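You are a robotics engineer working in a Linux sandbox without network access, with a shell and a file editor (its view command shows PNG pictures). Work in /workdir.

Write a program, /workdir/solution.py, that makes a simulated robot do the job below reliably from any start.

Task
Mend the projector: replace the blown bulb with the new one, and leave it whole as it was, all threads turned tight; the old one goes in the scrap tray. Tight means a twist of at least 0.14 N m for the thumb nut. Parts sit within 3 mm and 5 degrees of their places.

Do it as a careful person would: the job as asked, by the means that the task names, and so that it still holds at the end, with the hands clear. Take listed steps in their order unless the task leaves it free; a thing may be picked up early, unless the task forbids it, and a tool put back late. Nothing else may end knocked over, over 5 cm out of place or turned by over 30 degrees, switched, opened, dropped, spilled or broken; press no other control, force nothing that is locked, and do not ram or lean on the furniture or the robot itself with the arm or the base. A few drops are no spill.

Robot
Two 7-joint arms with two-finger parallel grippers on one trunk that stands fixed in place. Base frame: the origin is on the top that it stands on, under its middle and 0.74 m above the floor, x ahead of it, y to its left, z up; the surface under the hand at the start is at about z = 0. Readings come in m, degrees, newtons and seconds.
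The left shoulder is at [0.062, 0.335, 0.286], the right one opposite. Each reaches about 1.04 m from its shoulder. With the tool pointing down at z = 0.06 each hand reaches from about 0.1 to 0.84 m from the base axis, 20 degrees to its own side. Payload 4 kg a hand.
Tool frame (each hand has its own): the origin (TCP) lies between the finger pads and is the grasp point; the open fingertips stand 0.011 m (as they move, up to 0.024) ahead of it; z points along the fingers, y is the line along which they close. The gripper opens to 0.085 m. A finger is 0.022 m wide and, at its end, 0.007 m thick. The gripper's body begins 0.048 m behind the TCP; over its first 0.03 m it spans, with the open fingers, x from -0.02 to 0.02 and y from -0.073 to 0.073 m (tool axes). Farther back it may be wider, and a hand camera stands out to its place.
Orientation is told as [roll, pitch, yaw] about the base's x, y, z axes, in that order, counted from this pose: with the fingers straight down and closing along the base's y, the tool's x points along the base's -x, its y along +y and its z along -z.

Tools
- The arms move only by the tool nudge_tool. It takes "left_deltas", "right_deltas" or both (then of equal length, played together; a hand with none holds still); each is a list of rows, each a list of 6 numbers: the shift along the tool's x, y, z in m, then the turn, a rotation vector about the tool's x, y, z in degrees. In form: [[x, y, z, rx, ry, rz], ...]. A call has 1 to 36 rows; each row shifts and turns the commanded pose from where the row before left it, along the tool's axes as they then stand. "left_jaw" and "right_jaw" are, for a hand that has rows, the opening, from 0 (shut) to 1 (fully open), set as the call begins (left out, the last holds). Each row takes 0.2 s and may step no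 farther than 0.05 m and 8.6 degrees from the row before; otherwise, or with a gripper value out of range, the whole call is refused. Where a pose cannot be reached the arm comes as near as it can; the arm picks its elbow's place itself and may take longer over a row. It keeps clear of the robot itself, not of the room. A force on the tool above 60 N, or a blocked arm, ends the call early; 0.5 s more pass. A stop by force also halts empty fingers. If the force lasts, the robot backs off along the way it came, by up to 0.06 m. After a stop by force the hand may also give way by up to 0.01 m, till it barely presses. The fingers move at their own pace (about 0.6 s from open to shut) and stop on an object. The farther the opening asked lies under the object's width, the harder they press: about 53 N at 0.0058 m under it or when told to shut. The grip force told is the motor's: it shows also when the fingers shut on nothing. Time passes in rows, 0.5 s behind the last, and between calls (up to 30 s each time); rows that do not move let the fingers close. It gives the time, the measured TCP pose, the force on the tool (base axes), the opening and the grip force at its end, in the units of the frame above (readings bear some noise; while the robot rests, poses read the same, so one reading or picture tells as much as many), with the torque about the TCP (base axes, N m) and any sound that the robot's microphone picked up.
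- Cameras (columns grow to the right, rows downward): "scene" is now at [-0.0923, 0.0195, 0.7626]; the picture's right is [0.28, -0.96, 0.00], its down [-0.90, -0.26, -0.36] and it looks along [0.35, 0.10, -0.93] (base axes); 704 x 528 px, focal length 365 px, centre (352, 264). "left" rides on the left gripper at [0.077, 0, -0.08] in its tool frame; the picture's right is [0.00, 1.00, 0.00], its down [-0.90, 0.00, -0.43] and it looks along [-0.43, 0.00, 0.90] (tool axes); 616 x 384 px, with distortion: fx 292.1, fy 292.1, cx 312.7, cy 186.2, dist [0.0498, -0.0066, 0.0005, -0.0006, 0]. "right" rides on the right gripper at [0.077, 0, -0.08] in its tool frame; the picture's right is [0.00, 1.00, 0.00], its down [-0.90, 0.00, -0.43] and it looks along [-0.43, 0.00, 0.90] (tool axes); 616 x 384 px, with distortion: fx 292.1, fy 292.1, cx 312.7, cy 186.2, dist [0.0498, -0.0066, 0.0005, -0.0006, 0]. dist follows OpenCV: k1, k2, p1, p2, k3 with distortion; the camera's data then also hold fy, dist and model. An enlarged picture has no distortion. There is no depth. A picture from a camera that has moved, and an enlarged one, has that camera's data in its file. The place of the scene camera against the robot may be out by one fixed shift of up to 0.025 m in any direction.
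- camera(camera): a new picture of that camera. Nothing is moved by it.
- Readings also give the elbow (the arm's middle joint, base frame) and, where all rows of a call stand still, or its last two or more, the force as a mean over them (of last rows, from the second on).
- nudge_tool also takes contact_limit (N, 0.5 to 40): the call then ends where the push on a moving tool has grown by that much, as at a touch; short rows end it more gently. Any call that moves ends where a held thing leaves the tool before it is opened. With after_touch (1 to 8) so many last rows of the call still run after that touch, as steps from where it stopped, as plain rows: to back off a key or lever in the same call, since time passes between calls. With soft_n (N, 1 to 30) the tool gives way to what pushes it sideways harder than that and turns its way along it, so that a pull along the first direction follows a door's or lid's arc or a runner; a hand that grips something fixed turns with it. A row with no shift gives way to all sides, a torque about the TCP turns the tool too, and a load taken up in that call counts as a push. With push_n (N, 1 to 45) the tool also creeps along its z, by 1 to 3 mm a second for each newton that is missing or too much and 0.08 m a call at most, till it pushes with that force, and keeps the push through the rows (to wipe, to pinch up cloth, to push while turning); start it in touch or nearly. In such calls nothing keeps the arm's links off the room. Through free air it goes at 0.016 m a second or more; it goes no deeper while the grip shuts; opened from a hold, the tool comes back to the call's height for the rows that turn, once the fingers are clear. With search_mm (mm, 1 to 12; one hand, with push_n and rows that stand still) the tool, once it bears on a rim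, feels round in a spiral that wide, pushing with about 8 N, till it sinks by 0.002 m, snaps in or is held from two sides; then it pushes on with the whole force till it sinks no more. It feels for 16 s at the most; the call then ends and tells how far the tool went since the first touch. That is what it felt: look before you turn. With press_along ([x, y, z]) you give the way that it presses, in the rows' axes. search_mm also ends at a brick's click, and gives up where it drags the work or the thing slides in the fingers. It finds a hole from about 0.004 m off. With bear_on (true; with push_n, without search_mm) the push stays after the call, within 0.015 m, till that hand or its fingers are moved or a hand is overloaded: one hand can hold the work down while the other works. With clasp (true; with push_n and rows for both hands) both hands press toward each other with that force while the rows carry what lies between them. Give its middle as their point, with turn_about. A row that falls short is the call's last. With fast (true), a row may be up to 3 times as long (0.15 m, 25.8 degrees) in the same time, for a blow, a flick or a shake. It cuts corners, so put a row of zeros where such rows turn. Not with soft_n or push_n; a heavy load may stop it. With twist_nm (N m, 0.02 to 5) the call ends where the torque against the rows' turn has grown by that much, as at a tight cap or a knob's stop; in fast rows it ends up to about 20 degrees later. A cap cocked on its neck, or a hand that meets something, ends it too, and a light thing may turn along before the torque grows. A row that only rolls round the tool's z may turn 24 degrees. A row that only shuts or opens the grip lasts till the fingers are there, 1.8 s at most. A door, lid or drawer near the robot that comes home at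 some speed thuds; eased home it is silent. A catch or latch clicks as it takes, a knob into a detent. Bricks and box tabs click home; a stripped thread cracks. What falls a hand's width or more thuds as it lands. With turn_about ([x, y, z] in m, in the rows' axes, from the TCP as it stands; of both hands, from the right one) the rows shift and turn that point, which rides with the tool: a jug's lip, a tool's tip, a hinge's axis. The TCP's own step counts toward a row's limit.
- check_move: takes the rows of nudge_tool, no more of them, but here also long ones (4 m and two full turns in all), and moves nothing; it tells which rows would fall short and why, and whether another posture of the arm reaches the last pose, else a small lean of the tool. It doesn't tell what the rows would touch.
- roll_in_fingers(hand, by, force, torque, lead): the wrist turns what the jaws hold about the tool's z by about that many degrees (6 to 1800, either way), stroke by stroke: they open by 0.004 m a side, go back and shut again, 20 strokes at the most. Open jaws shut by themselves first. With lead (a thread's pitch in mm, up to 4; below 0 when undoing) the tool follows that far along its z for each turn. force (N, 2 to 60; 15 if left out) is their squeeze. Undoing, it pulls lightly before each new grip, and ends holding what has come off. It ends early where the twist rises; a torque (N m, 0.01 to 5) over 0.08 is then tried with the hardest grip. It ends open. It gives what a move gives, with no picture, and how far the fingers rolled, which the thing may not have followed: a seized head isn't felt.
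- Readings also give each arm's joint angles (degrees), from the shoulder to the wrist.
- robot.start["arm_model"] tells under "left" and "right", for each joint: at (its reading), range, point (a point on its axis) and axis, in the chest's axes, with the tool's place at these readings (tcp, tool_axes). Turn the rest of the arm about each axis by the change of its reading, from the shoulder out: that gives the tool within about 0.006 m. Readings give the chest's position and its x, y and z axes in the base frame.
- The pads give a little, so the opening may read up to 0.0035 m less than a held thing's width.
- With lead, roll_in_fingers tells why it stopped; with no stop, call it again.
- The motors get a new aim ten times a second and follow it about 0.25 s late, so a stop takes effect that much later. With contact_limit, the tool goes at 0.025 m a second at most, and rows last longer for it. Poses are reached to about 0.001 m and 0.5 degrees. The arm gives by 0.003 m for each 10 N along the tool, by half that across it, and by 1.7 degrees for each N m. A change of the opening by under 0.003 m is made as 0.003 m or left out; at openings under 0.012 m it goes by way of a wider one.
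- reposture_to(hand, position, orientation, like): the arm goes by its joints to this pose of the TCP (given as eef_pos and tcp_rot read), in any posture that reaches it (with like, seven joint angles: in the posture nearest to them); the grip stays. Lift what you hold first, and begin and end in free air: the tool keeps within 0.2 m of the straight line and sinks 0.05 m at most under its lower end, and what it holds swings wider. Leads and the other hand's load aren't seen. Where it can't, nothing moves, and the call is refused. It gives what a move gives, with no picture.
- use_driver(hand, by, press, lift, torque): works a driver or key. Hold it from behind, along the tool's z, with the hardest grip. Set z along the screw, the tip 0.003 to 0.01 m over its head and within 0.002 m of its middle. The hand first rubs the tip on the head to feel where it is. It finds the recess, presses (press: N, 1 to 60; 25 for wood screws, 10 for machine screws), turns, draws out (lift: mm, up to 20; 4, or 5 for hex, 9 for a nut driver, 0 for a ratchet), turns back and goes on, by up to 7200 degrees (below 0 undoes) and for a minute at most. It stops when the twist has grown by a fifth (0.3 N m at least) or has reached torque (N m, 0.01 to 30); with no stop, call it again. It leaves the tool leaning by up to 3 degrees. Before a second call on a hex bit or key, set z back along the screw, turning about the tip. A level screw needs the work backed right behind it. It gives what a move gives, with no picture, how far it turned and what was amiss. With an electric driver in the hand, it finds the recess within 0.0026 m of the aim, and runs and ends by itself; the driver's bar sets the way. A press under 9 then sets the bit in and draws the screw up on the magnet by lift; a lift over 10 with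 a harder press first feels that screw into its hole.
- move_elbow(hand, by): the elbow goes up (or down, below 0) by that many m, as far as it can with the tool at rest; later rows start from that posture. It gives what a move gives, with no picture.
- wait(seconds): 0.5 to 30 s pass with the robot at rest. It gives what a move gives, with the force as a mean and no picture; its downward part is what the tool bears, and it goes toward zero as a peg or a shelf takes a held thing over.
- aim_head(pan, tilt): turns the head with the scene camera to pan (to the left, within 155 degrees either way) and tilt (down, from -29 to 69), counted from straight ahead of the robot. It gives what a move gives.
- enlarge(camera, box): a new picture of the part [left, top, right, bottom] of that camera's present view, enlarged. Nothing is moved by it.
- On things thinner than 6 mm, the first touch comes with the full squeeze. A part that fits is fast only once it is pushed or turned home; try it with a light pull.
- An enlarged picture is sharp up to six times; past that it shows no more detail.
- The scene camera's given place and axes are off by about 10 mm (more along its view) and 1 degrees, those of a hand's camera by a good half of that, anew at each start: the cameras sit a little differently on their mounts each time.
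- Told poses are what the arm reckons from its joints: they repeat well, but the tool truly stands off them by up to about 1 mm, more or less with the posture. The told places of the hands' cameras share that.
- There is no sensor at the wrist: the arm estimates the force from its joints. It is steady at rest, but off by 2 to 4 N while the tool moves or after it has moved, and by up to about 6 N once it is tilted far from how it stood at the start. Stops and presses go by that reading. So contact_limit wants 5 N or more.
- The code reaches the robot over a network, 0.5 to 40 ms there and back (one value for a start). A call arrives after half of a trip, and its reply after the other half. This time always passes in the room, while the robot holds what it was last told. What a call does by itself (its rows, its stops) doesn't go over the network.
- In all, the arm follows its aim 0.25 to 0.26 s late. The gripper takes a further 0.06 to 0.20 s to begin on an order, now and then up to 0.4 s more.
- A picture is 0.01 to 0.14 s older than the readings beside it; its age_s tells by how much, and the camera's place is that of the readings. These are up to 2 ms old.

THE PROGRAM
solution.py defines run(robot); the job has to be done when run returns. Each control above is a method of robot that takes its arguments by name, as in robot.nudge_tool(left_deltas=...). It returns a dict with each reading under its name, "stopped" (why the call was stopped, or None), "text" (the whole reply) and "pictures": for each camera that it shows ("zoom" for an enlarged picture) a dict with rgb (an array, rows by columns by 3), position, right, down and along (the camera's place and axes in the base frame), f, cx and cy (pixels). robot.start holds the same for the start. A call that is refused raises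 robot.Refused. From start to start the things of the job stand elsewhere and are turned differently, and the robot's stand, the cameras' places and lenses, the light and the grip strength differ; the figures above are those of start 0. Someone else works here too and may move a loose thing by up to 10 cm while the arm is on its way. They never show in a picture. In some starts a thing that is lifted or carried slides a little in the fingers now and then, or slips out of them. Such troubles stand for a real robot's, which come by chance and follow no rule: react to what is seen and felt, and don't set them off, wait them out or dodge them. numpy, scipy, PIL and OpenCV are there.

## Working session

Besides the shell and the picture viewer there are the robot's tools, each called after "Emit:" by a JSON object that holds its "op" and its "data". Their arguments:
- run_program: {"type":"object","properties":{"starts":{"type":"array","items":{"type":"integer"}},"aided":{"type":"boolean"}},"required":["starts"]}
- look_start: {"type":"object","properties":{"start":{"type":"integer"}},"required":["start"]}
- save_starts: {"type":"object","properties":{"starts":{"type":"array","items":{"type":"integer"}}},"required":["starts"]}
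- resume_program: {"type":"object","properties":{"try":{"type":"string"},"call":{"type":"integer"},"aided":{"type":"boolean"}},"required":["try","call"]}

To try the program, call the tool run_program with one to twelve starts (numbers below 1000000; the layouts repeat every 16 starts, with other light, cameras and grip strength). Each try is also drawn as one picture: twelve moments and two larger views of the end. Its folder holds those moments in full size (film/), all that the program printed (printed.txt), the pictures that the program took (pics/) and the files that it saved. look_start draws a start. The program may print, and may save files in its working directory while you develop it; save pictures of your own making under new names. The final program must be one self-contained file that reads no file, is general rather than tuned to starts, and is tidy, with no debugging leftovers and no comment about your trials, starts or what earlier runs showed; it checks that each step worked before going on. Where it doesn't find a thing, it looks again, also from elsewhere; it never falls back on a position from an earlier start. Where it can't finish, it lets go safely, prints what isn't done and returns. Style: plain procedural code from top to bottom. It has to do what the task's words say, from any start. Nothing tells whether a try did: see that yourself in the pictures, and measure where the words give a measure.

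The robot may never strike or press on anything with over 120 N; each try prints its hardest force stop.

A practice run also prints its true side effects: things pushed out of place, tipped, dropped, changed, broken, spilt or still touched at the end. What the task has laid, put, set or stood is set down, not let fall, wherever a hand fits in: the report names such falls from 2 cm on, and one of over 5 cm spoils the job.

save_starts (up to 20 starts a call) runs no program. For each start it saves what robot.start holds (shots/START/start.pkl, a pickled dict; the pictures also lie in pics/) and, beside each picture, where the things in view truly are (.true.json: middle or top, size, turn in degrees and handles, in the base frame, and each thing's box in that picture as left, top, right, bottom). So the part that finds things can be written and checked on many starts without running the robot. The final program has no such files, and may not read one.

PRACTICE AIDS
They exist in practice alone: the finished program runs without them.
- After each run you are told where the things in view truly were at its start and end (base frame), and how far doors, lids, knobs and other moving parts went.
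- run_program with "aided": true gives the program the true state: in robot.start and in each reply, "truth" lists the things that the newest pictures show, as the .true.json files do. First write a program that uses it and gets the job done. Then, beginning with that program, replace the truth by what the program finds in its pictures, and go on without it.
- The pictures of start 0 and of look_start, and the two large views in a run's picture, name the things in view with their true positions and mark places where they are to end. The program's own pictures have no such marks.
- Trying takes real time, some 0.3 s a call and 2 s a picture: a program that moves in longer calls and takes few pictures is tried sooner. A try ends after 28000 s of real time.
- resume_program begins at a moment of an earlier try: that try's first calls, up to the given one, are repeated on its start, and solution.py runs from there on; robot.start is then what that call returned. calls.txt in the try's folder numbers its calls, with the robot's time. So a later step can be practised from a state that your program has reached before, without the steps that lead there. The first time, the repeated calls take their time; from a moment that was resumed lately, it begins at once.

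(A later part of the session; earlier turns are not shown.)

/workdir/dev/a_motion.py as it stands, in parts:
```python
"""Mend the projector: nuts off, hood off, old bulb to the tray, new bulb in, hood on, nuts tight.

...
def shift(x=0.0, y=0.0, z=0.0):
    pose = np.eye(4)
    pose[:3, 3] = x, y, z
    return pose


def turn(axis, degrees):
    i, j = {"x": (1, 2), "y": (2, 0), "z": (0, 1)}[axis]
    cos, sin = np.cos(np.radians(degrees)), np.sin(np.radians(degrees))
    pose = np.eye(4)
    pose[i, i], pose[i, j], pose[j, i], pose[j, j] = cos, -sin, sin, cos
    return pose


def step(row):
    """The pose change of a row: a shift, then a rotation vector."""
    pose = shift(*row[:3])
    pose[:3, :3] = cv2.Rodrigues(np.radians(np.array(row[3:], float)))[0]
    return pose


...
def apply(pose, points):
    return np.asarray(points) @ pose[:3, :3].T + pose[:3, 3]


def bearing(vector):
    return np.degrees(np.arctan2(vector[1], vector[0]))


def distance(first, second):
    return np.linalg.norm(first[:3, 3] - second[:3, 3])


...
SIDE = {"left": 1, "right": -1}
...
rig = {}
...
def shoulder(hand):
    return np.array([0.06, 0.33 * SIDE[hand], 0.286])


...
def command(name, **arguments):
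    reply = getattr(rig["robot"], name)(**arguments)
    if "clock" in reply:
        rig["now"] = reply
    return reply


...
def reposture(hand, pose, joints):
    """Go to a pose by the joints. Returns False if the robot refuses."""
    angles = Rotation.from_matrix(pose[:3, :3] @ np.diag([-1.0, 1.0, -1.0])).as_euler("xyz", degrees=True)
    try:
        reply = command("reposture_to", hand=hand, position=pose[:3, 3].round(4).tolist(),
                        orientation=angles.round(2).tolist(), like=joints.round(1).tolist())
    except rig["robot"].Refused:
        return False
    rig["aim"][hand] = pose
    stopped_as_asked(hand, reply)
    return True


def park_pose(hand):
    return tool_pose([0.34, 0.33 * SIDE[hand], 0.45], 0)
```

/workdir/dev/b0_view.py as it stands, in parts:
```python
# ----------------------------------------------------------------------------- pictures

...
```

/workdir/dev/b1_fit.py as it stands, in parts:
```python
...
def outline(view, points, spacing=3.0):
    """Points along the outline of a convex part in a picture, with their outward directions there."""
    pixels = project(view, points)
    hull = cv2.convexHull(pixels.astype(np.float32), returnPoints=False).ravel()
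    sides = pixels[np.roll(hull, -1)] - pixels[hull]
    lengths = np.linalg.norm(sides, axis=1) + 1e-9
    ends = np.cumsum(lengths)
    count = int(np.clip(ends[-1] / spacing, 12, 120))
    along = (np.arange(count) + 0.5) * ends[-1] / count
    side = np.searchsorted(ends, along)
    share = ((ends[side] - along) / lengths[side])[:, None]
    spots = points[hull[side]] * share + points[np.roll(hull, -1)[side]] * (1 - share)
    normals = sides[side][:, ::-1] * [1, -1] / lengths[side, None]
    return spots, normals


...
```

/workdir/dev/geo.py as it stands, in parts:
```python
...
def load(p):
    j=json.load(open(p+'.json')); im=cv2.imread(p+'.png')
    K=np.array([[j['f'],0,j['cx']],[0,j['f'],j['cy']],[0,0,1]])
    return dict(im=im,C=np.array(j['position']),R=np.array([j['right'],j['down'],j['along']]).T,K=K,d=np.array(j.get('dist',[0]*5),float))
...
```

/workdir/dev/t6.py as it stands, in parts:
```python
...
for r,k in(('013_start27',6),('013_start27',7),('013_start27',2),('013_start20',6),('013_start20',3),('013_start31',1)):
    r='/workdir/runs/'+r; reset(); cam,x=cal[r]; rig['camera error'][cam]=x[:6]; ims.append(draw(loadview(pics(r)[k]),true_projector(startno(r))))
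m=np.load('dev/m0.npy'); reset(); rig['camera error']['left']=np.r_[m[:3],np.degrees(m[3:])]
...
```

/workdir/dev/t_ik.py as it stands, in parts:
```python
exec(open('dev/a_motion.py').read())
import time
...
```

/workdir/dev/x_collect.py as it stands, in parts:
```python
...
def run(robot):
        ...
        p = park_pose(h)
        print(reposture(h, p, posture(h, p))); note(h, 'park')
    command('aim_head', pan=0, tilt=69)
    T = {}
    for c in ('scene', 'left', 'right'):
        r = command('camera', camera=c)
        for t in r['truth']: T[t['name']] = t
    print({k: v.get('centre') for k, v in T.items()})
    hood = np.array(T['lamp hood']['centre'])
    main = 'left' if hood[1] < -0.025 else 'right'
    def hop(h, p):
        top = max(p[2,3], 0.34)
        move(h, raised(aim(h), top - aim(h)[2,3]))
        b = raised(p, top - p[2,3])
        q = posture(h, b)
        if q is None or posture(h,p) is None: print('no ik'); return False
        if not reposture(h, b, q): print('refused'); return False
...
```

View /workdir/pics/m1.png

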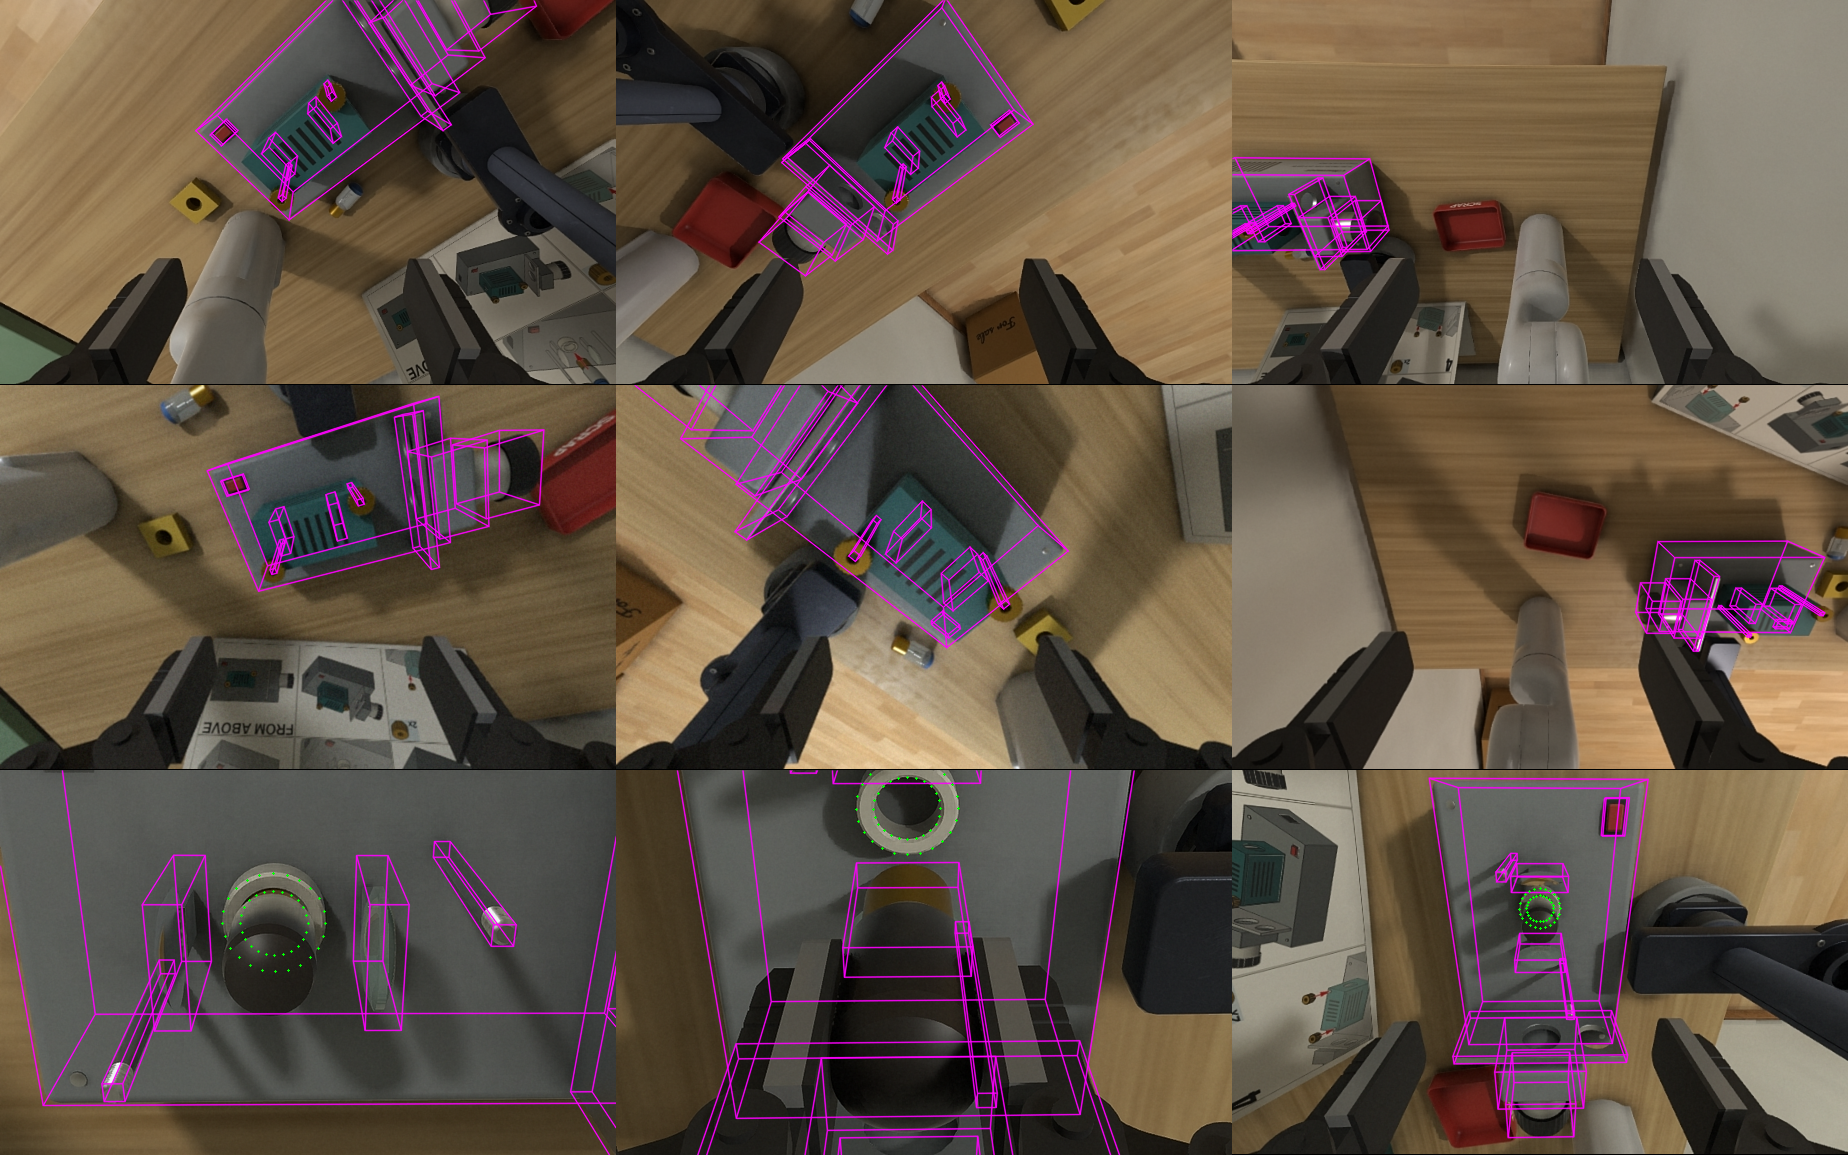

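```bash
cd /workdir; python3 - <<'E'
s=open('dev/a_motion.py').read()
s=s[:s.index('def park_pose')]
open('dev/a_motion.py','w').write(s)
E
cat > dev/b_things.py <<'E'
# ----------------------------------------------------------------------------- the things
# A shape has a frame at its middle, z along its axis (the projector's is on the table under the
# hood, x toward the lens). Its "parts" are convex coloured pieces to find it by, "details" serve
# the last steps of a fit, and "blocks" are the boxes that the robot has to keep clear of.


def box(x, y, z):
    return np.array(list(itertools.product(x, y, z)), float)


def turned(*profile, x=0.0):
    """The points of a round part about a vertical axis, from pairs of radius and height."""
    angles = np.linspace(0, 2 * np.pi, 24, endpoint=False)
    return np.array([(x + r * np.cos(a), r * np.sin(a), z) for r, z in profile for a in angles])


def solid(half, parts, details=(), **more):
    blocks = np.array([[(-h, h) for h in half]])
    return {"half": half, "parts": parts, "details": list(details), "blocks": blocks, **more}


DECK, HOOD_TOP, POST_TOP, SOCKET_TOP, TRAY_FLOOR = 0.078, 0.148, 0.159, 0.092, 0.004
PITCH = 0.001
BULB_BASE = (turned((0.0097, -0.03), (0.0097, -0.0115)), "brass")
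BULB_GLASS = turned((0.0105, -0.0115), (0.0125, -0.007), (0.0125, 0.0205))
BULB_CAP = turned((0.0125, 0.0205), (0.0122, 0.0235), (0.009, 0.0275), (0.003, 0.03))
BULB = {"width": 0.025, "pinch": 0.011, "waist": 0.007, "opening": 0.042, "round": True}
TRAY_OUTLINE = np.concatenate([turned((0.011, 0.014), (0.006, -0.014)) + corner
                               for corner in box((-0.054, 0.054), (-0.039, 0.039), (0,))])

NUT = solid((0.011, 0.011, 0.0075), [(turned((0.0107, -0.0075), (0.0107, 0.007)), "brass")],
            [(turned((0.0033, 0.0068)), "dark")],
            width=0.0218, pinch=0.0065, waist=0.0, opening=0.038, round=True)
NEW_BULB = solid((0.0125, 0.0125, 0.03), [(BULB_CAP, "blue"), BULB_BASE, (BULB_GLASS, "grey")], **BULB)
OLD_BULB = solid((0.0125, 0.0125, 0.03), [BULB_BASE, (np.r_[BULB_GLASS, BULB_CAP], "dark")], **BULB)
HOOD = solid((0.052, 0.027, 0.035), [(box((-0.052, 0.052), (-0.027, 0.027), (-0.035, 0.035)), "teal")],
             [(box((x - 0.0017, x + 0.0017), (-0.0164, 0.0164), (0.0354,)), "slot")
              for x in 0.0015 + 0.0097 * np.arange(-2.5, 3)],
             width=0.054, pinch=0.027, opening=0.072, round=False)
HOLDER = solid((0.025, 0.025, 0.009), [(box((-0.025, 0.025), (-0.025, 0.025), (-0.009, 0.009)), "brass")],
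               round=False)
TRAY = solid((0.065, 0.05, 0.014), [(TRAY_OUTLINE, "red")], round=False, blocks=np.array([
    [(-0.065, -0.057), (-0.05, 0.05), (-0.014, 0.014)], [(0.057, 0.065), (-0.05, 0.05), (-0.014, 0.014)],
    [(-0.065, 0.065), (-0.05, -0.042), (-0.014, 0.014)], [(-0.065, 0.065), (0.042, 0.05), (-0.014, 0.014)]]))
PROJECTOR = {
    "parts": [(box((-0.0812, -0.0628), (0.0478, 0.0606), (0.080, 0.083)), "red"),
              (box((-0.094, 0.141), (-0.074, 0.074), (0, DECK - 0.001)), "grey")],
    "details": [], "round": False,
    "blocks": np.array([
        [(-0.095, 0.142), (-0.075, 0.075), (0, DECK)], [(0.1, 0.108), (-0.07, 0.07), (0, 0.137)],
        [(0.108, 0.193), (-0.036, 0.036), (0.07, 0.146)], [(-0.084, -0.06), (0.046, 0.062), (0, 0.088)],
        [(0.0425, 0.0475), (0.0175, 0.0225), (0, POST_TOP)],
        [(-0.0475, -0.0425), (-0.0225, -0.0175), (0, POST_TOP)],
        [(0.019, 0.027), (-0.017, 0.017), (0, 0.13)], [(-0.04, -0.03), (-0.017, 0.017), (0, 0.13)]])}
SOCKET_RING = (turned((0.0158, DECK), (0.0158, SOCKET_TOP - 0.001), x=-0.008), "light")
MAST_BLOCKS = np.array([[(-0.055, 0.055), (-0.055, 0.055), (0, 0.06)], [(-0.1, 0.072), (-0.03, 0.03), (0, 0.115)]])

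SHAPES = {"projector": PROJECTOR, "hood": HOOD, "front nut": NUT, "rear nut": NUT, "old bulb": OLD_BULB,
          "new bulb": NEW_BULB, "tray": TRAY, "holder": HOLDER}
HOMES = {"hood": shift(0, 0, 0.113), "front nut": shift(0.0452, 0.0201, 0.1555),
         "rear nut": shift(-0.0452, -0.0201, 0.1555), "old bulb": shift(-0.008, 0, 0.108),
         "new bulb": shift(-0.008, 0, 0.108)}

where = {}
mounted = set()


def home(name):
    return where["projector"] @ HOMES[name]


def upright(pose):
    return pose[2, 2] > 0.8


def hull_points(name):
    return np.concatenate([points for points, _ in SHAPES[name]["parts"]])


def pieces(name, kind):
    """The parts or details of a thing; the projector's take in what is mounted on it in sight."""
    own = list(SHAPES[name][kind])
    if name == "projector":
        riders = [rider for rider in ("hood", "front nut", "rear nut") if rider in mounted]
        own = [(apply(HOMES[rider], points), colour)
               for rider in riders for points, colour in SHAPES[rider][kind]] + own
        if kind == "details" and "hood" not in mounted:
            own.append(SOCKET_RING)
    return own


def within(name, point, half_x, half_y, middle=0.0):
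    if name not in where:
        return False
    x, y, _ = apply(np.linalg.inv(where[name]), point)
    return abs(x - middle) < half_x and abs(y) < half_y


def ground(name, point):
    """The height of the surface on which a loose thing would rest at a point."""
    if name in ("projector", "tray", "holder"):
        return 0.0
    if name != "hood" and within("hood", point, 0.052, 0.027):
        return where["hood"][2, 3] + HOOD["half"][2]
    if within("projector", point, 0.118, 0.075, 0.0235):
        return DECK
    return TRAY_FLOOR if within("tray", point, 0.06, 0.045) else 0.0


def resting_poses(name):
    """The ways in which a thing can rest with its middle over the origin."""
    shape = SHAPES[name]
    if name == "projector":
        return [turn("z", yaw) for yaw in range(0, 360, 10)]
    standing = shift(z=shape["half"][2])
    if not shape["round"]:
        return [turn("z", yaw) @ standing for yaw in range(0, 360 if name == "hood" else 180, 15)]
    lying = shift(z=shape["half"][0]) @ turn("y", 90)
    return [standing] + [turn("z", yaw) @ lying for yaw in range(0, 360, 20)]


E
cat > dev/c_sight.py <<'E'
# ----------------------------------------------------------------------------- pictures

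CONTRAST = {"teal": 0.2, "slot": 0.12, "red": 0.25, "brass": 0.2, "blue": 0.15, "grey": 0.12, "dark": 0.2,
            "light": 0.15}


def make_view(camera, picture):
    """A picture as maps of how much each pixel has of each colour, and which pixels count as that colour."""
    mount = shift(*picture["position"])
    mount[:3, :3] = np.array([picture["right"], picture["down"], picture["along"]]).T
    r, g, b = cv2.split(np.log(cv2.GaussianBlur(picture["rgb"].astype(np.float32), (0, 0), 0.8) + 10))
    red, yellow, light, teal = r - g, (r + g) / 2 - b, (r + g + b) / 3, (g + b) / 2 - r
    brass = np.maximum(yellow, 12 * (r - np.log(238)))
    woody = (red > 0.09) & (red < 0.36) & (yellow > 0.25) & (yellow < 0.72) & (yellow > red)
    usual = np.percentile(yellow[woody], 60) if woody.mean() > 0.05 else 0.46
    masks = {"teal": (red < -0.13) & (yellow < 0.03) & (red < 1.25 * yellow),
             "blue": (yellow < -0.13) & (red < -0.08) & (red >= 1.25 * yellow),
             "brass": (brass > 0.78) & (red < 0.5), "red": (red > 0.5) & (yellow < red + 0.1),
             "grey": (np.abs(red) < 0.14) & (np.abs(yellow - 0.05) < 0.25),
             "dark": (light < 4.05) & (np.abs(red) < 0.2) & (np.abs(yellow) < 0.3),
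             "wood": woody & (yellow > usual - 0.16)}
    return {"camera": camera, "mount": mount, "size": np.array(r.shape[::-1]), "focal": picture["f"],
            "centre": np.array([picture["cx"], picture["cy"]]),
            "dist": np.array(picture.get("dist", np.zeros(5)), float), "masks": masks,
            "teal": teal, "slot": -teal, "red": red, "brass": brass, "blue": -yellow,
            "grey": -np.abs(yellow), "dark": -light, "light": light}


def look(camera):
    return make_view(camera, command("camera", camera=camera)["pictures"][camera])


def look_closer(view, point, times):
    """An enlarged picture about a point, from the camera of a view that has just been taken."""
    half = view["size"] / times / 2
    middle = np.clip(project(view, point)[0], half, view["size"] - half)
    edges = np.r_[middle - half, middle + half].round().astype(int).tolist()
    return make_view(view["camera"], command("enlarge", camera=view["camera"], box=edges)["pictures"]["zoom"])


def camera_pose(view):
    return view["mount"] @ step(rig["camera error"][view["camera"]])


def project(view, points):
    """The pixels of points; those behind the camera land far outside the picture."""
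    pose = camera_pose(view)
    local = (np.atleast_2d(points) - pose[:3, 3]) @ pose[:3, :3]
    x, y = np.clip(local[:, :2] / np.maximum(local[:, 2:], 1e-3), -2.5, 2.5).T
    k1, k2, p1, p2, k3 = view["dist"]
    r2 = x * x + y * y
    gain = 1 + r2 * (k1 + r2 * (k2 + r2 * k3))
    bent = np.c_[x * gain + 2 * p1 * x * y + p2 * (r2 + 2 * x * x),
                 y * gain + 2 * p2 * x * y + p1 * (r2 + 2 * y * y)]
    return bent * view["focal"] + view["centre"]


def point_seen(view, pixel, height):
    """The point at a given height that shows at a pixel, or None."""
    flat = ((np.asarray(pixel) - view["centre"]) / view["focal"]).reshape(1, 1, 2)
    pose = camera_pose(view)
    ray = pose[:3, :3] @ np.r_[cv2.undistortPoints(flat, np.eye(3), view["dist"]).ravel(), 1]
    if ray[2] > -0.15 or pose[2, 3] < height + 0.02:
        return None
    return pose[:3, 3] + ray * (height - pose[2, 3]) / ray[2]


def sample(image, pixels):
    grid = np.asarray(pixels, np.float32)
    return cv2.remap(image, grid[..., 0], grid[..., 1], cv2.INTER_LINEAR, borderMode=cv2.BORDER_REPLICATE)


def inside(view, pixels):
    return ((pixels > 2) & (pixels < view["size"] - 3)).all(axis=-1)


def paint(canvas, pixels, value):
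    hull = cv2.convexHull(np.round(pixels * 8).astype(np.int32))
    cv2.fillConvexPoly(canvas, hull, int(value), cv2.LINE_8, 3)


# ----------------------------------------------------------------------------- fitting shapes to edges


def outline(view, points):
    """Points along the outline of a convex part in a picture, with their outward directions there."""
    pixels = project(view, points)
    hull = cv2.convexHull(pixels.astype(np.float32), returnPoints=False).ravel()
    sides = pixels[np.roll(hull, -1)] - pixels[hull]
    lengths = np.linalg.norm(sides, axis=1) + 1e-9
    ends = np.cumsum(lengths)
    count = int(np.clip(ends[-1] / 3, 12, 120))
    along = (np.arange(count) + 0.5) * ends[-1] / count
    side = np.searchsorted(ends, along)
    share = ((ends[side] - along) / lengths[side])[:, None]
    spots = points[hull[side]] * share + points[np.roll(hull, -1)[side]] * (1 - share)
    return spots, sides[side][:, ::-1] * [1, -1] / lengths[side, None]


def find_edges(view, name, pose, reach):
    """Seek the edges of a thing across its outlines, as far as reach.

    Each row holds a point of the thing, the direction across the outline there, and how far
    along that direction the edge lies in the picture."""
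    parts = pieces(name, "parts") + (pieces(name, "details") if reach < 0.0035 else [])
    found = []
    for points, colour in parts:
        spots, normals = outline(view, apply(pose, points))
        pixels = project(view, spots)
        depth = np.linalg.norm(camera_pose(view)[:3, 3] - spots.mean(axis=0))
        span = float(np.clip(reach * view["focal"] / depth, 2.5, 40))
        offsets = np.arange(-np.ceil(span) - 1.5, np.ceil(span) + 2, 0.5)
        profiles = sample(view[colour], pixels[:, None] + offsets[:, None] * normals[:, None])
        drop, offsets = (profiles[:, :-6] - profiles[:, 6:]) / CONTRAST[colour], offsets[3:-3]
        peaks = (drop[:, 1:-1] >= drop[:, :-2]) & (drop[:, 1:-1] > drop[:, 2:]) & (drop[:, 1:-1] > 1)
        merit = (1 + 0.2 * drop) * (1 - 0.4 * (offsets / np.ceil(span)) ** 2)
        best = np.argmax(merit[:, 1:-1] * peaks, axis=1) + 1
        before, top, after = (drop[np.arange(len(best)), best + k] for k in (-1, 0, 1))
        at = offsets[best] + 0.25 * (after - before) / np.maximum(2 * top - before - after, 1e-6)
        rows = np.c_[apply(np.linalg.inv(pose), spots), normals, (pixels * normals).sum(axis=1) + at]
        found.append(rows[peaks.any(axis=1) & inside(view, pixels)])
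    return np.concatenate(found)


def misses(view, edges, pose, reach):
    """How far the outlines lie from the edges found, with wild ones weighed down."""
    if not len(edges):
        return np.zeros(0)
    off = (project(view, apply(pose, edges[:, :3])) * edges[:, 3:5]).sum(axis=1) - edges[:, 5]
    return np.sign(off) * np.sqrt(np.log1p((off / max(0.5, 300 * reach)) ** 2))


def fit(view, name, pose, frame, spread, reaches=(0.008, 0.005, 0.003, 0.0015)):
    """Move a thing onto its edges in a picture. Spread tells how far it may be off along and
    about each axis of the frame; where that is zero, it stays."""
    free = np.flatnonzero(spread)
    local = np.linalg.inv(frame) @ pose

    def changed(amounts):
        row = np.zeros(6)
        row[free] = amounts * np.array(spread)[free]
        return frame @ step(row) @ local

    amounts = np.zeros(len(free))
    for reach in reaches:
        edges = find_edges(view, name, changed(amounts), reach)
        amounts = least_squares(lambda x: np.r_[misses(view, edges, changed(x), reach), x], amounts,
                                diff_step=None, xtol=1e-4, ftol=1e-5).x
    return changed(amounts)


def fit_resting(view, name, pose):
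    turns = 0 if SHAPES[name]["round"] and upright(pose) else 10
    return fit(view, name, pose, shift(*pose[:3, 3]), (0.01, 0.01, 0, 0, 0, turns))


# ----------------------------------------------------------------------------- finding things


def likeness(view, name, pose):
    """How well the colours in a picture match a thing at this pose, from 0 to 1."""
    parts = [(apply(pose, points), colour) for points, colour in pieces(name, "parts")]
    eye = camera_pose(view)[:3, 3]
    parts.sort(key=lambda part: -np.linalg.norm(part[0].mean(axis=0) - eye))
    pixels = [project(view, points) for points, _ in parts]
    low, high = np.concatenate(pixels).min(axis=0), np.concatenate(pixels).max(axis=0)
    margin = 2 + min(0.3 * (high - low).min(), 20)
    low = np.clip(low - margin, 0, view["size"]).astype(int)
    high = np.clip(high + margin, 0, view["size"]).astype(int)
    if (high - low).min() < 4:
        return 0.0
    window = np.s_[low[1]:high[1], low[0]:high[0]]
    colours = sorted({colour for _, colour in parts})
    labels = np.zeros((high - low)[::-1], np.uint8)
    for corners, (_, colour) in zip(pixels, parts):
        paint(labels, corners - low, colours.index(colour) + 1)
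    total = weights = 0.0
    for label, colour in enumerate(colours, 1):
        drawn, seen = labels == label, view["masks"][colour][window]
        weight = min(drawn.sum() / (0.03 * max((labels > 0).sum(), 1)), 1)
        either = drawn if colour in ("grey", "dark") else drawn | seen
        total += weight * (drawn & seen).sum() / max(either.sum(), 1)
        weights += weight
    shown = inside(view, np.concatenate(pixels)).mean()
    around = view["masks"]["wood"][window][labels == 0]
    on_table = name != "projector" and ground(name, pose[:3, 3]) == 0
    setting = min(1, 0.4 + 2 * around.mean()) if on_table and len(around) else 1
    return total / max(weights, 1e-6) * min(1, 0.3 + 1.4 * shown) * setting


def taken(name, pose):
    """Whether a pose is out of the robot's reach, or another thing is known to be there."""
    if min(np.linalg.norm(pose[:2, 3] - shoulder(hand)[:2]) for hand in SIDE) > 0.7:
        return True
    for neighbour, at in where.items():
        if neighbour not in (name, "projector", "tray", "hood") and SHAPES[name]["round"]:
            ends = apply(at, [(0, 0, z * SHAPES[neighbour]["half"][2]) for z in (-0.7, 0, 0.7)])
            if np.linalg.norm(ends - pose[:3, 3], axis=1).min() < SHAPES[neighbour]["half"][0] + 0.006:
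                return True
    return any(distance(pose, wrong) < 0.025 for wrong in rig["false leads"].get(name, []))


def guesses(view, name):
    """Poses in which a thing would explain one of the patches of its leading colour."""
    points, colour = pieces(name, "parts")[0]
    _, _, stats, middles = cv2.connectedComponentsWithStats(view["masks"][colour].astype(np.uint8))
    patches = sorted(zip(stats[1:, cv2.CC_STAT_AREA], middles[1:].tolist()), reverse=True)[:25]
    for (area, pixel), level in itertools.product(patches, (0.0, TRAY_FLOOR, DECK, HOOD_TOP, 2 * HOOD["half"][2])):
        for rest in resting_poses(name):
            lead = apply(rest, points.mean(axis=0))
            point = point_seen(view, pixel, level + lead[2])
            if point is None:
                break
            pose = shift(*(point - lead)) @ rest
            if abs(ground(name, pose[:3, 3]) - level) > 0.002:
                continue
            full = cv2.contourArea(cv2.convexHull(project(view, apply(pose, points)).astype(np.float32)))
            if not 0.08 * full < area < 2.5 * full + 10:
                break
            if not taken(name, pose):
                yield pose


def find(views, name):
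    """The best match for a thing in these pictures, as its likeness and pose."""
    best = (0.0, None)
    for view in views:
        rated = sorted(((likeness(view, name, pose), pose) for pose in guesses(view, name)), key=lambda x: -x[0])
        for _, pose in rated[:4]:
            pose = fit_resting(view, name, pose)
            best = max(best, (likeness(view, name, pose), pose), key=lambda x: x[0])
    return best


E
cat > dev/off.py <<'E'
import json,glob,os,re,pickle,sys,time
def loadpic(path):
    path=path.replace('.png','').replace('.json','')
    j=json.load(open(path+'.json')); j['rgb']=cv2.imread(path+'.png')[...,::-1].copy(); return j
def loadview(path,cam=None):
    p=loadpic(path); cam=cam or re.search(r'_(left|right|scene|zoom)',os.path.basename(path)).group(1)
    v=make_view(cam,p); v['bgr']=p['rgb'][...,::-1].copy(); v['path']=path; return v
def reset():
    rig['camera error']={c:np.zeros(6) for c in('left','right','scene')}; rig['false leads']={}; where.clear(); mounted.clear(); mounted.update(('hood','front nut','rear nut','old bulb'))
reset()
TRUE={}
for s in range(16):
    T={}
    for f in glob.glob(f'/workdir/shots/{s}/pics/*.true.json'):
        for t in json.load(open(f))['things']: T[t['name']]=t
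    TRUE[s]=T
TRAYS={0:(.249,.281,-81),1:(.161,-.178,95),2:(.064,-.166,99),3:(.276,.303,-79),4:(.211,.302,-66),5:(.214,-.192,82),6:(.307,.287,-82),7:(.272,-.321,96),8:(.23,-.156,116),9:(.272,-.173,87),10:(.125,-.179,117),11:(.085,-.185,96),12:(.202,.254,-93),13:(.198,-.143,103),14:(.228,-.203,64),15:(.26,.287,-101)}
RUNS=sorted(glob.glob('/workdir/runs/01[23]_start*'),key=lambda r:int(r.split('start')[-1])%16)
def startno(r): return int(r.split('start')[-1])
def pics(r): return sorted(p for p in glob.glob(r+'/pics/*.png') if '/000_' not in p)
def true_projector(s):
    t=TRUE[s%16]['lamp hood']; return shift(t['centre'][0],t['centre'][1],0)@turn('z',t['yaw']+180)
def true_world(s):
    b=TRUE[s%16]['new bulb']; t=TRAYS[s%16]; P=true_projector(s)
    return {'projector':P,'new bulb':shift(*b['centre'][:2],.0125)@turn('z',b['yaw']+180)@turn('y',90),'tray':shift(t[0],t[1],.014)@turn('z',t[2]),'holder':P@shift(-.21,.01,.009)}
def rectify(v,T,z,ur,vr,res):
    u,w=np.meshgrid(np.arange(*ur,res),np.arange(vr[1],vr[0],-res))
    px=project(v,apply(T,np.c_[u.ravel(),w.ravel(),np.full(u.size,z)])).reshape(*u.shape,2)
    return sample(v['bgr'],px)
def tile(ims,cols):
    H=max(i.shape[0] for i in ims);W=max(i.shape[1] for i in ims); rows=(len(ims)+cols-1)//cols
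    M=np.zeros((rows*H,cols*W,3),np.uint8)
    for k,i in enumerate(ims):
        r,c=divmod(k,cols); M[r*H:r*H+i.shape[0],c*W:c*W+i.shape[1]]=i
    return M
def overlay(v,name,pose,im=None,k=1):
    if im is None: im=cv2.resize(v['bgr'],None,fx=k,fy=k)
    for pts,_ in pieces(name,'parts')+pieces(name,'details'):
        for u in project(v,outline(v,apply(pose,pts))[0]): cv2.circle(im,tuple(int(round((a+.5)*k-.5)) for a in u),0 if k==1 else 1,(255,0,255),-1)
    return im
def yawof(P): return bearing(P[:3,0]) if upright(P) else bearing(P[:3,2])
np.set_printoptions(precision=4,suppress=True,linewidth=160)
E
cat > dev/t7.py <<'E'
for f in ('a_motion','b_things','c_sight','off'): exec(open(f'/workdir/dev/{f}.py').read())
for r in RUNS:
    reset(); s=startno(r); W=true_world(s); V=[loadview(p) for p in pics(r)[:3]]; line_=f'{s:3d}'; t=time.time()
    for name in('projector','tray','holder','new bulb'):
        line_+=f' | {name[:6]}'; best=(0,None)
        for v in V:
            sc,p=find([v],name)
            if sc>best[0]: best=(sc,p)
            line_+=' %.2f'%sc+('(%3.0f,%3.0f)'%(distance(p,W[name])*1e3,(yawof(p)-yawof(W[name])+180)%360-180) if p is not None else '         ')
        if best[1] is not None: where[name]=best[1]
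    print(line_,'%.1fs'%(time.time()-t))
E
python3 dev/t7.py
```

```text
 16 | projec 0.75(  7,  1) 0.68( 11, -0) 0.82(  4, -1) | tray 0.94(  4,-178) 0.98(  8,180) 0.00          | holder 0.83( 11,-88) 0.90( 12,-91) 0.84(  1,  1) | new bu 0.17(538,100) 0.00          0.52(  1,  2) 1.4s
  1 | projec 0.66( 13,  1) 0.84(  7, -1) 0.77( 17,  3) | tray 0.97( 16,  1) 0.91( 12, -2) 0.93( 14, -2) | holder 0.73( 12, 92) 0.82(  8,173) 0.13(290,105) | new bu 0.38(684,-91) 0.70(  9,  2) 0.00          1.3s
 18 | projec 0.75( 27, -1) 0.75(  3, -0) 0.56(  6, -1) | tray 0.96( 17, -1) 0.57( 16, 66) 0.94( 13, -1) | holder 0.81( 30,178) 0.73(  6,174) 0.20(105,120) | new bu 0.18(659,104) 0.67(  5, -1) 0.78( 20,-20) 1.4s
  3 | projec 0.82( 23,  0) 0.71(  4,  0) 0.80( 14, -0) | tray 0.93( 23,180) 0.98(  2,-180) 0.00          | holder 0.92( 24,-90) 0.65( 12,-90) 0.85( 17,-86) | new bu 0.00          0.79(  3,  1) 0.68( 19,  0) 1.3s
 20 | projec 0.80( 20,  1) 0.72(  6,  0) 0.80(  8, -0) | tray 0.94( 15,-180) 0.95(  4,-179) 0.00          | holder 0.79( 25,-87) 0.79(  6, -4) 0.76(  5,  0) | new bu 0.58( 21,  1) 0.36( 90,-141) 0.68(  7, -3) 1.6s
 21 | projec 0.71(  8, -4) 0.81(  2, -0) 0.76(  9,  1) | tray 0.96( 13, -1) 0.98(  9,  0) 0.95(  8, -0) | holder 0.64(  8,177) 0.73(  2,174) 0.14(126,120) | new bu 0.38(534,144) 0.67(  2,  1) 0.00          1.2s
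 22 | projec 0.76(  4,  1) 0.63(  6,  0) 0.79(  8, -1) | tray 0.94( 10,-178) 0.98(  4,180) 0.00          | holder 0.73(  5,-88) 0.88(  7,-92) 0.82(  7,-85) | new bu 0.17(385, 87) 0.63(  8, -3) 0.76(  7,  3) 1.3s
 23 | projec 0.76( 16, -1) 0.85(  9,  1) 0.74( 10,  0) | tray 0.98( 12, -0) 0.00          0.97(  6,  1) | holder 0.85( 16, 89) 0.87(  9, 92) 0.86( 12, 91) | new bu 0.00          0.55( 11,  1) 0.00          1.0s
  8 | projec 0.71(  8,  0) 0.81(  6,  0) 0.37( 49,-180) | tray 0.97(  6,  1) 0.94( 11,  1) 0.96(  7,  2) | holder 0.58( 10,180) 0.84(  5,178) 0.12(338,120) | new bu 0.00          0.80(  6, -0) 0.72(  9,  0) 1.2s
 25 | projec 0.69( 20, -1) 0.78( 13, -0) 0.00          | tray 0.96( 34,  0) 0.89( 33,  1) 0.94(  7, -1) | holder 0.79( 17, 91) 0.76( 10,178) 0.00          | new bu 0.40( 23,-12) 0.56( 11,  1) 0.00          1.0s
 26 | projec 0.77(  5, -0) 0.76(  2,  0) 0.51( 24,  0) | tray 0.98(  4,  1) 0.70(  4, 10) 0.97(  6,  1) | holder 0.82(  7, 90) 0.86(  5, 96) 0.15(117,135) | new bu 0.71(  4,  2) 0.00          0.00          1.0s
 27 | projec 0.81( 23, -0) 0.75(  6,  0) 0.60(  4, -0) | tray 0.96( 13, -0) 0.70( 20, -0) 0.95(  8, -1) | holder 0.83( 28,179) 0.86(  7, 97) 0.17(115,120) | new bu 0.59( 21, -2) 0.00          0.40( 32,127) 1.2s
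 12 | projec 0.72( 13,  1) 0.74( 11, -1) 0.79(  3, -1) | tray 0.94(  6,-180) 0.98(  4,180) 0.56( 43,-177) | holder 0.60( 17, -0) 0.62( 12,-91) 0.79(  4,-87) | new bu 0.64( 17,  0) 0.00          0.00          1.1s
 29 | projec 0.71( 27,  1) 0.84(  9, -0) 0.30( 40,179) | tray 0.96( 24,  1) 0.88( 12, -1) 0.97(  4, -1) | holder 0.66( 30,158) 0.88( 13,174) 0.00          | new bu 0.00          0.00          0.00          1.0s
 30 | projec 0.79( 15,  0) 0.83(  9,  0) 0.80(  4,  0) | tray 0.98( 18,  1) 0.76( 17, -4) 0.94(  6,  0) | holder 0.81( 12, 90) 0.81( 12,172) 0.14(126,120) | new bu 0.00          0.74(  6, -0) 0.00          1.0s
 31 | projec 0.77( 14, -1) 0.68(  7, -0) 0.84(  7, -1) | tray 0.93( 14,179) 0.97( 12,180) 0.00          | holder 0.89( 15,-93) 0.90(  5,-93) 0.85(  3,-87) | new bu 0.71( 18,  1) 0.00          0.00          1.1s
```

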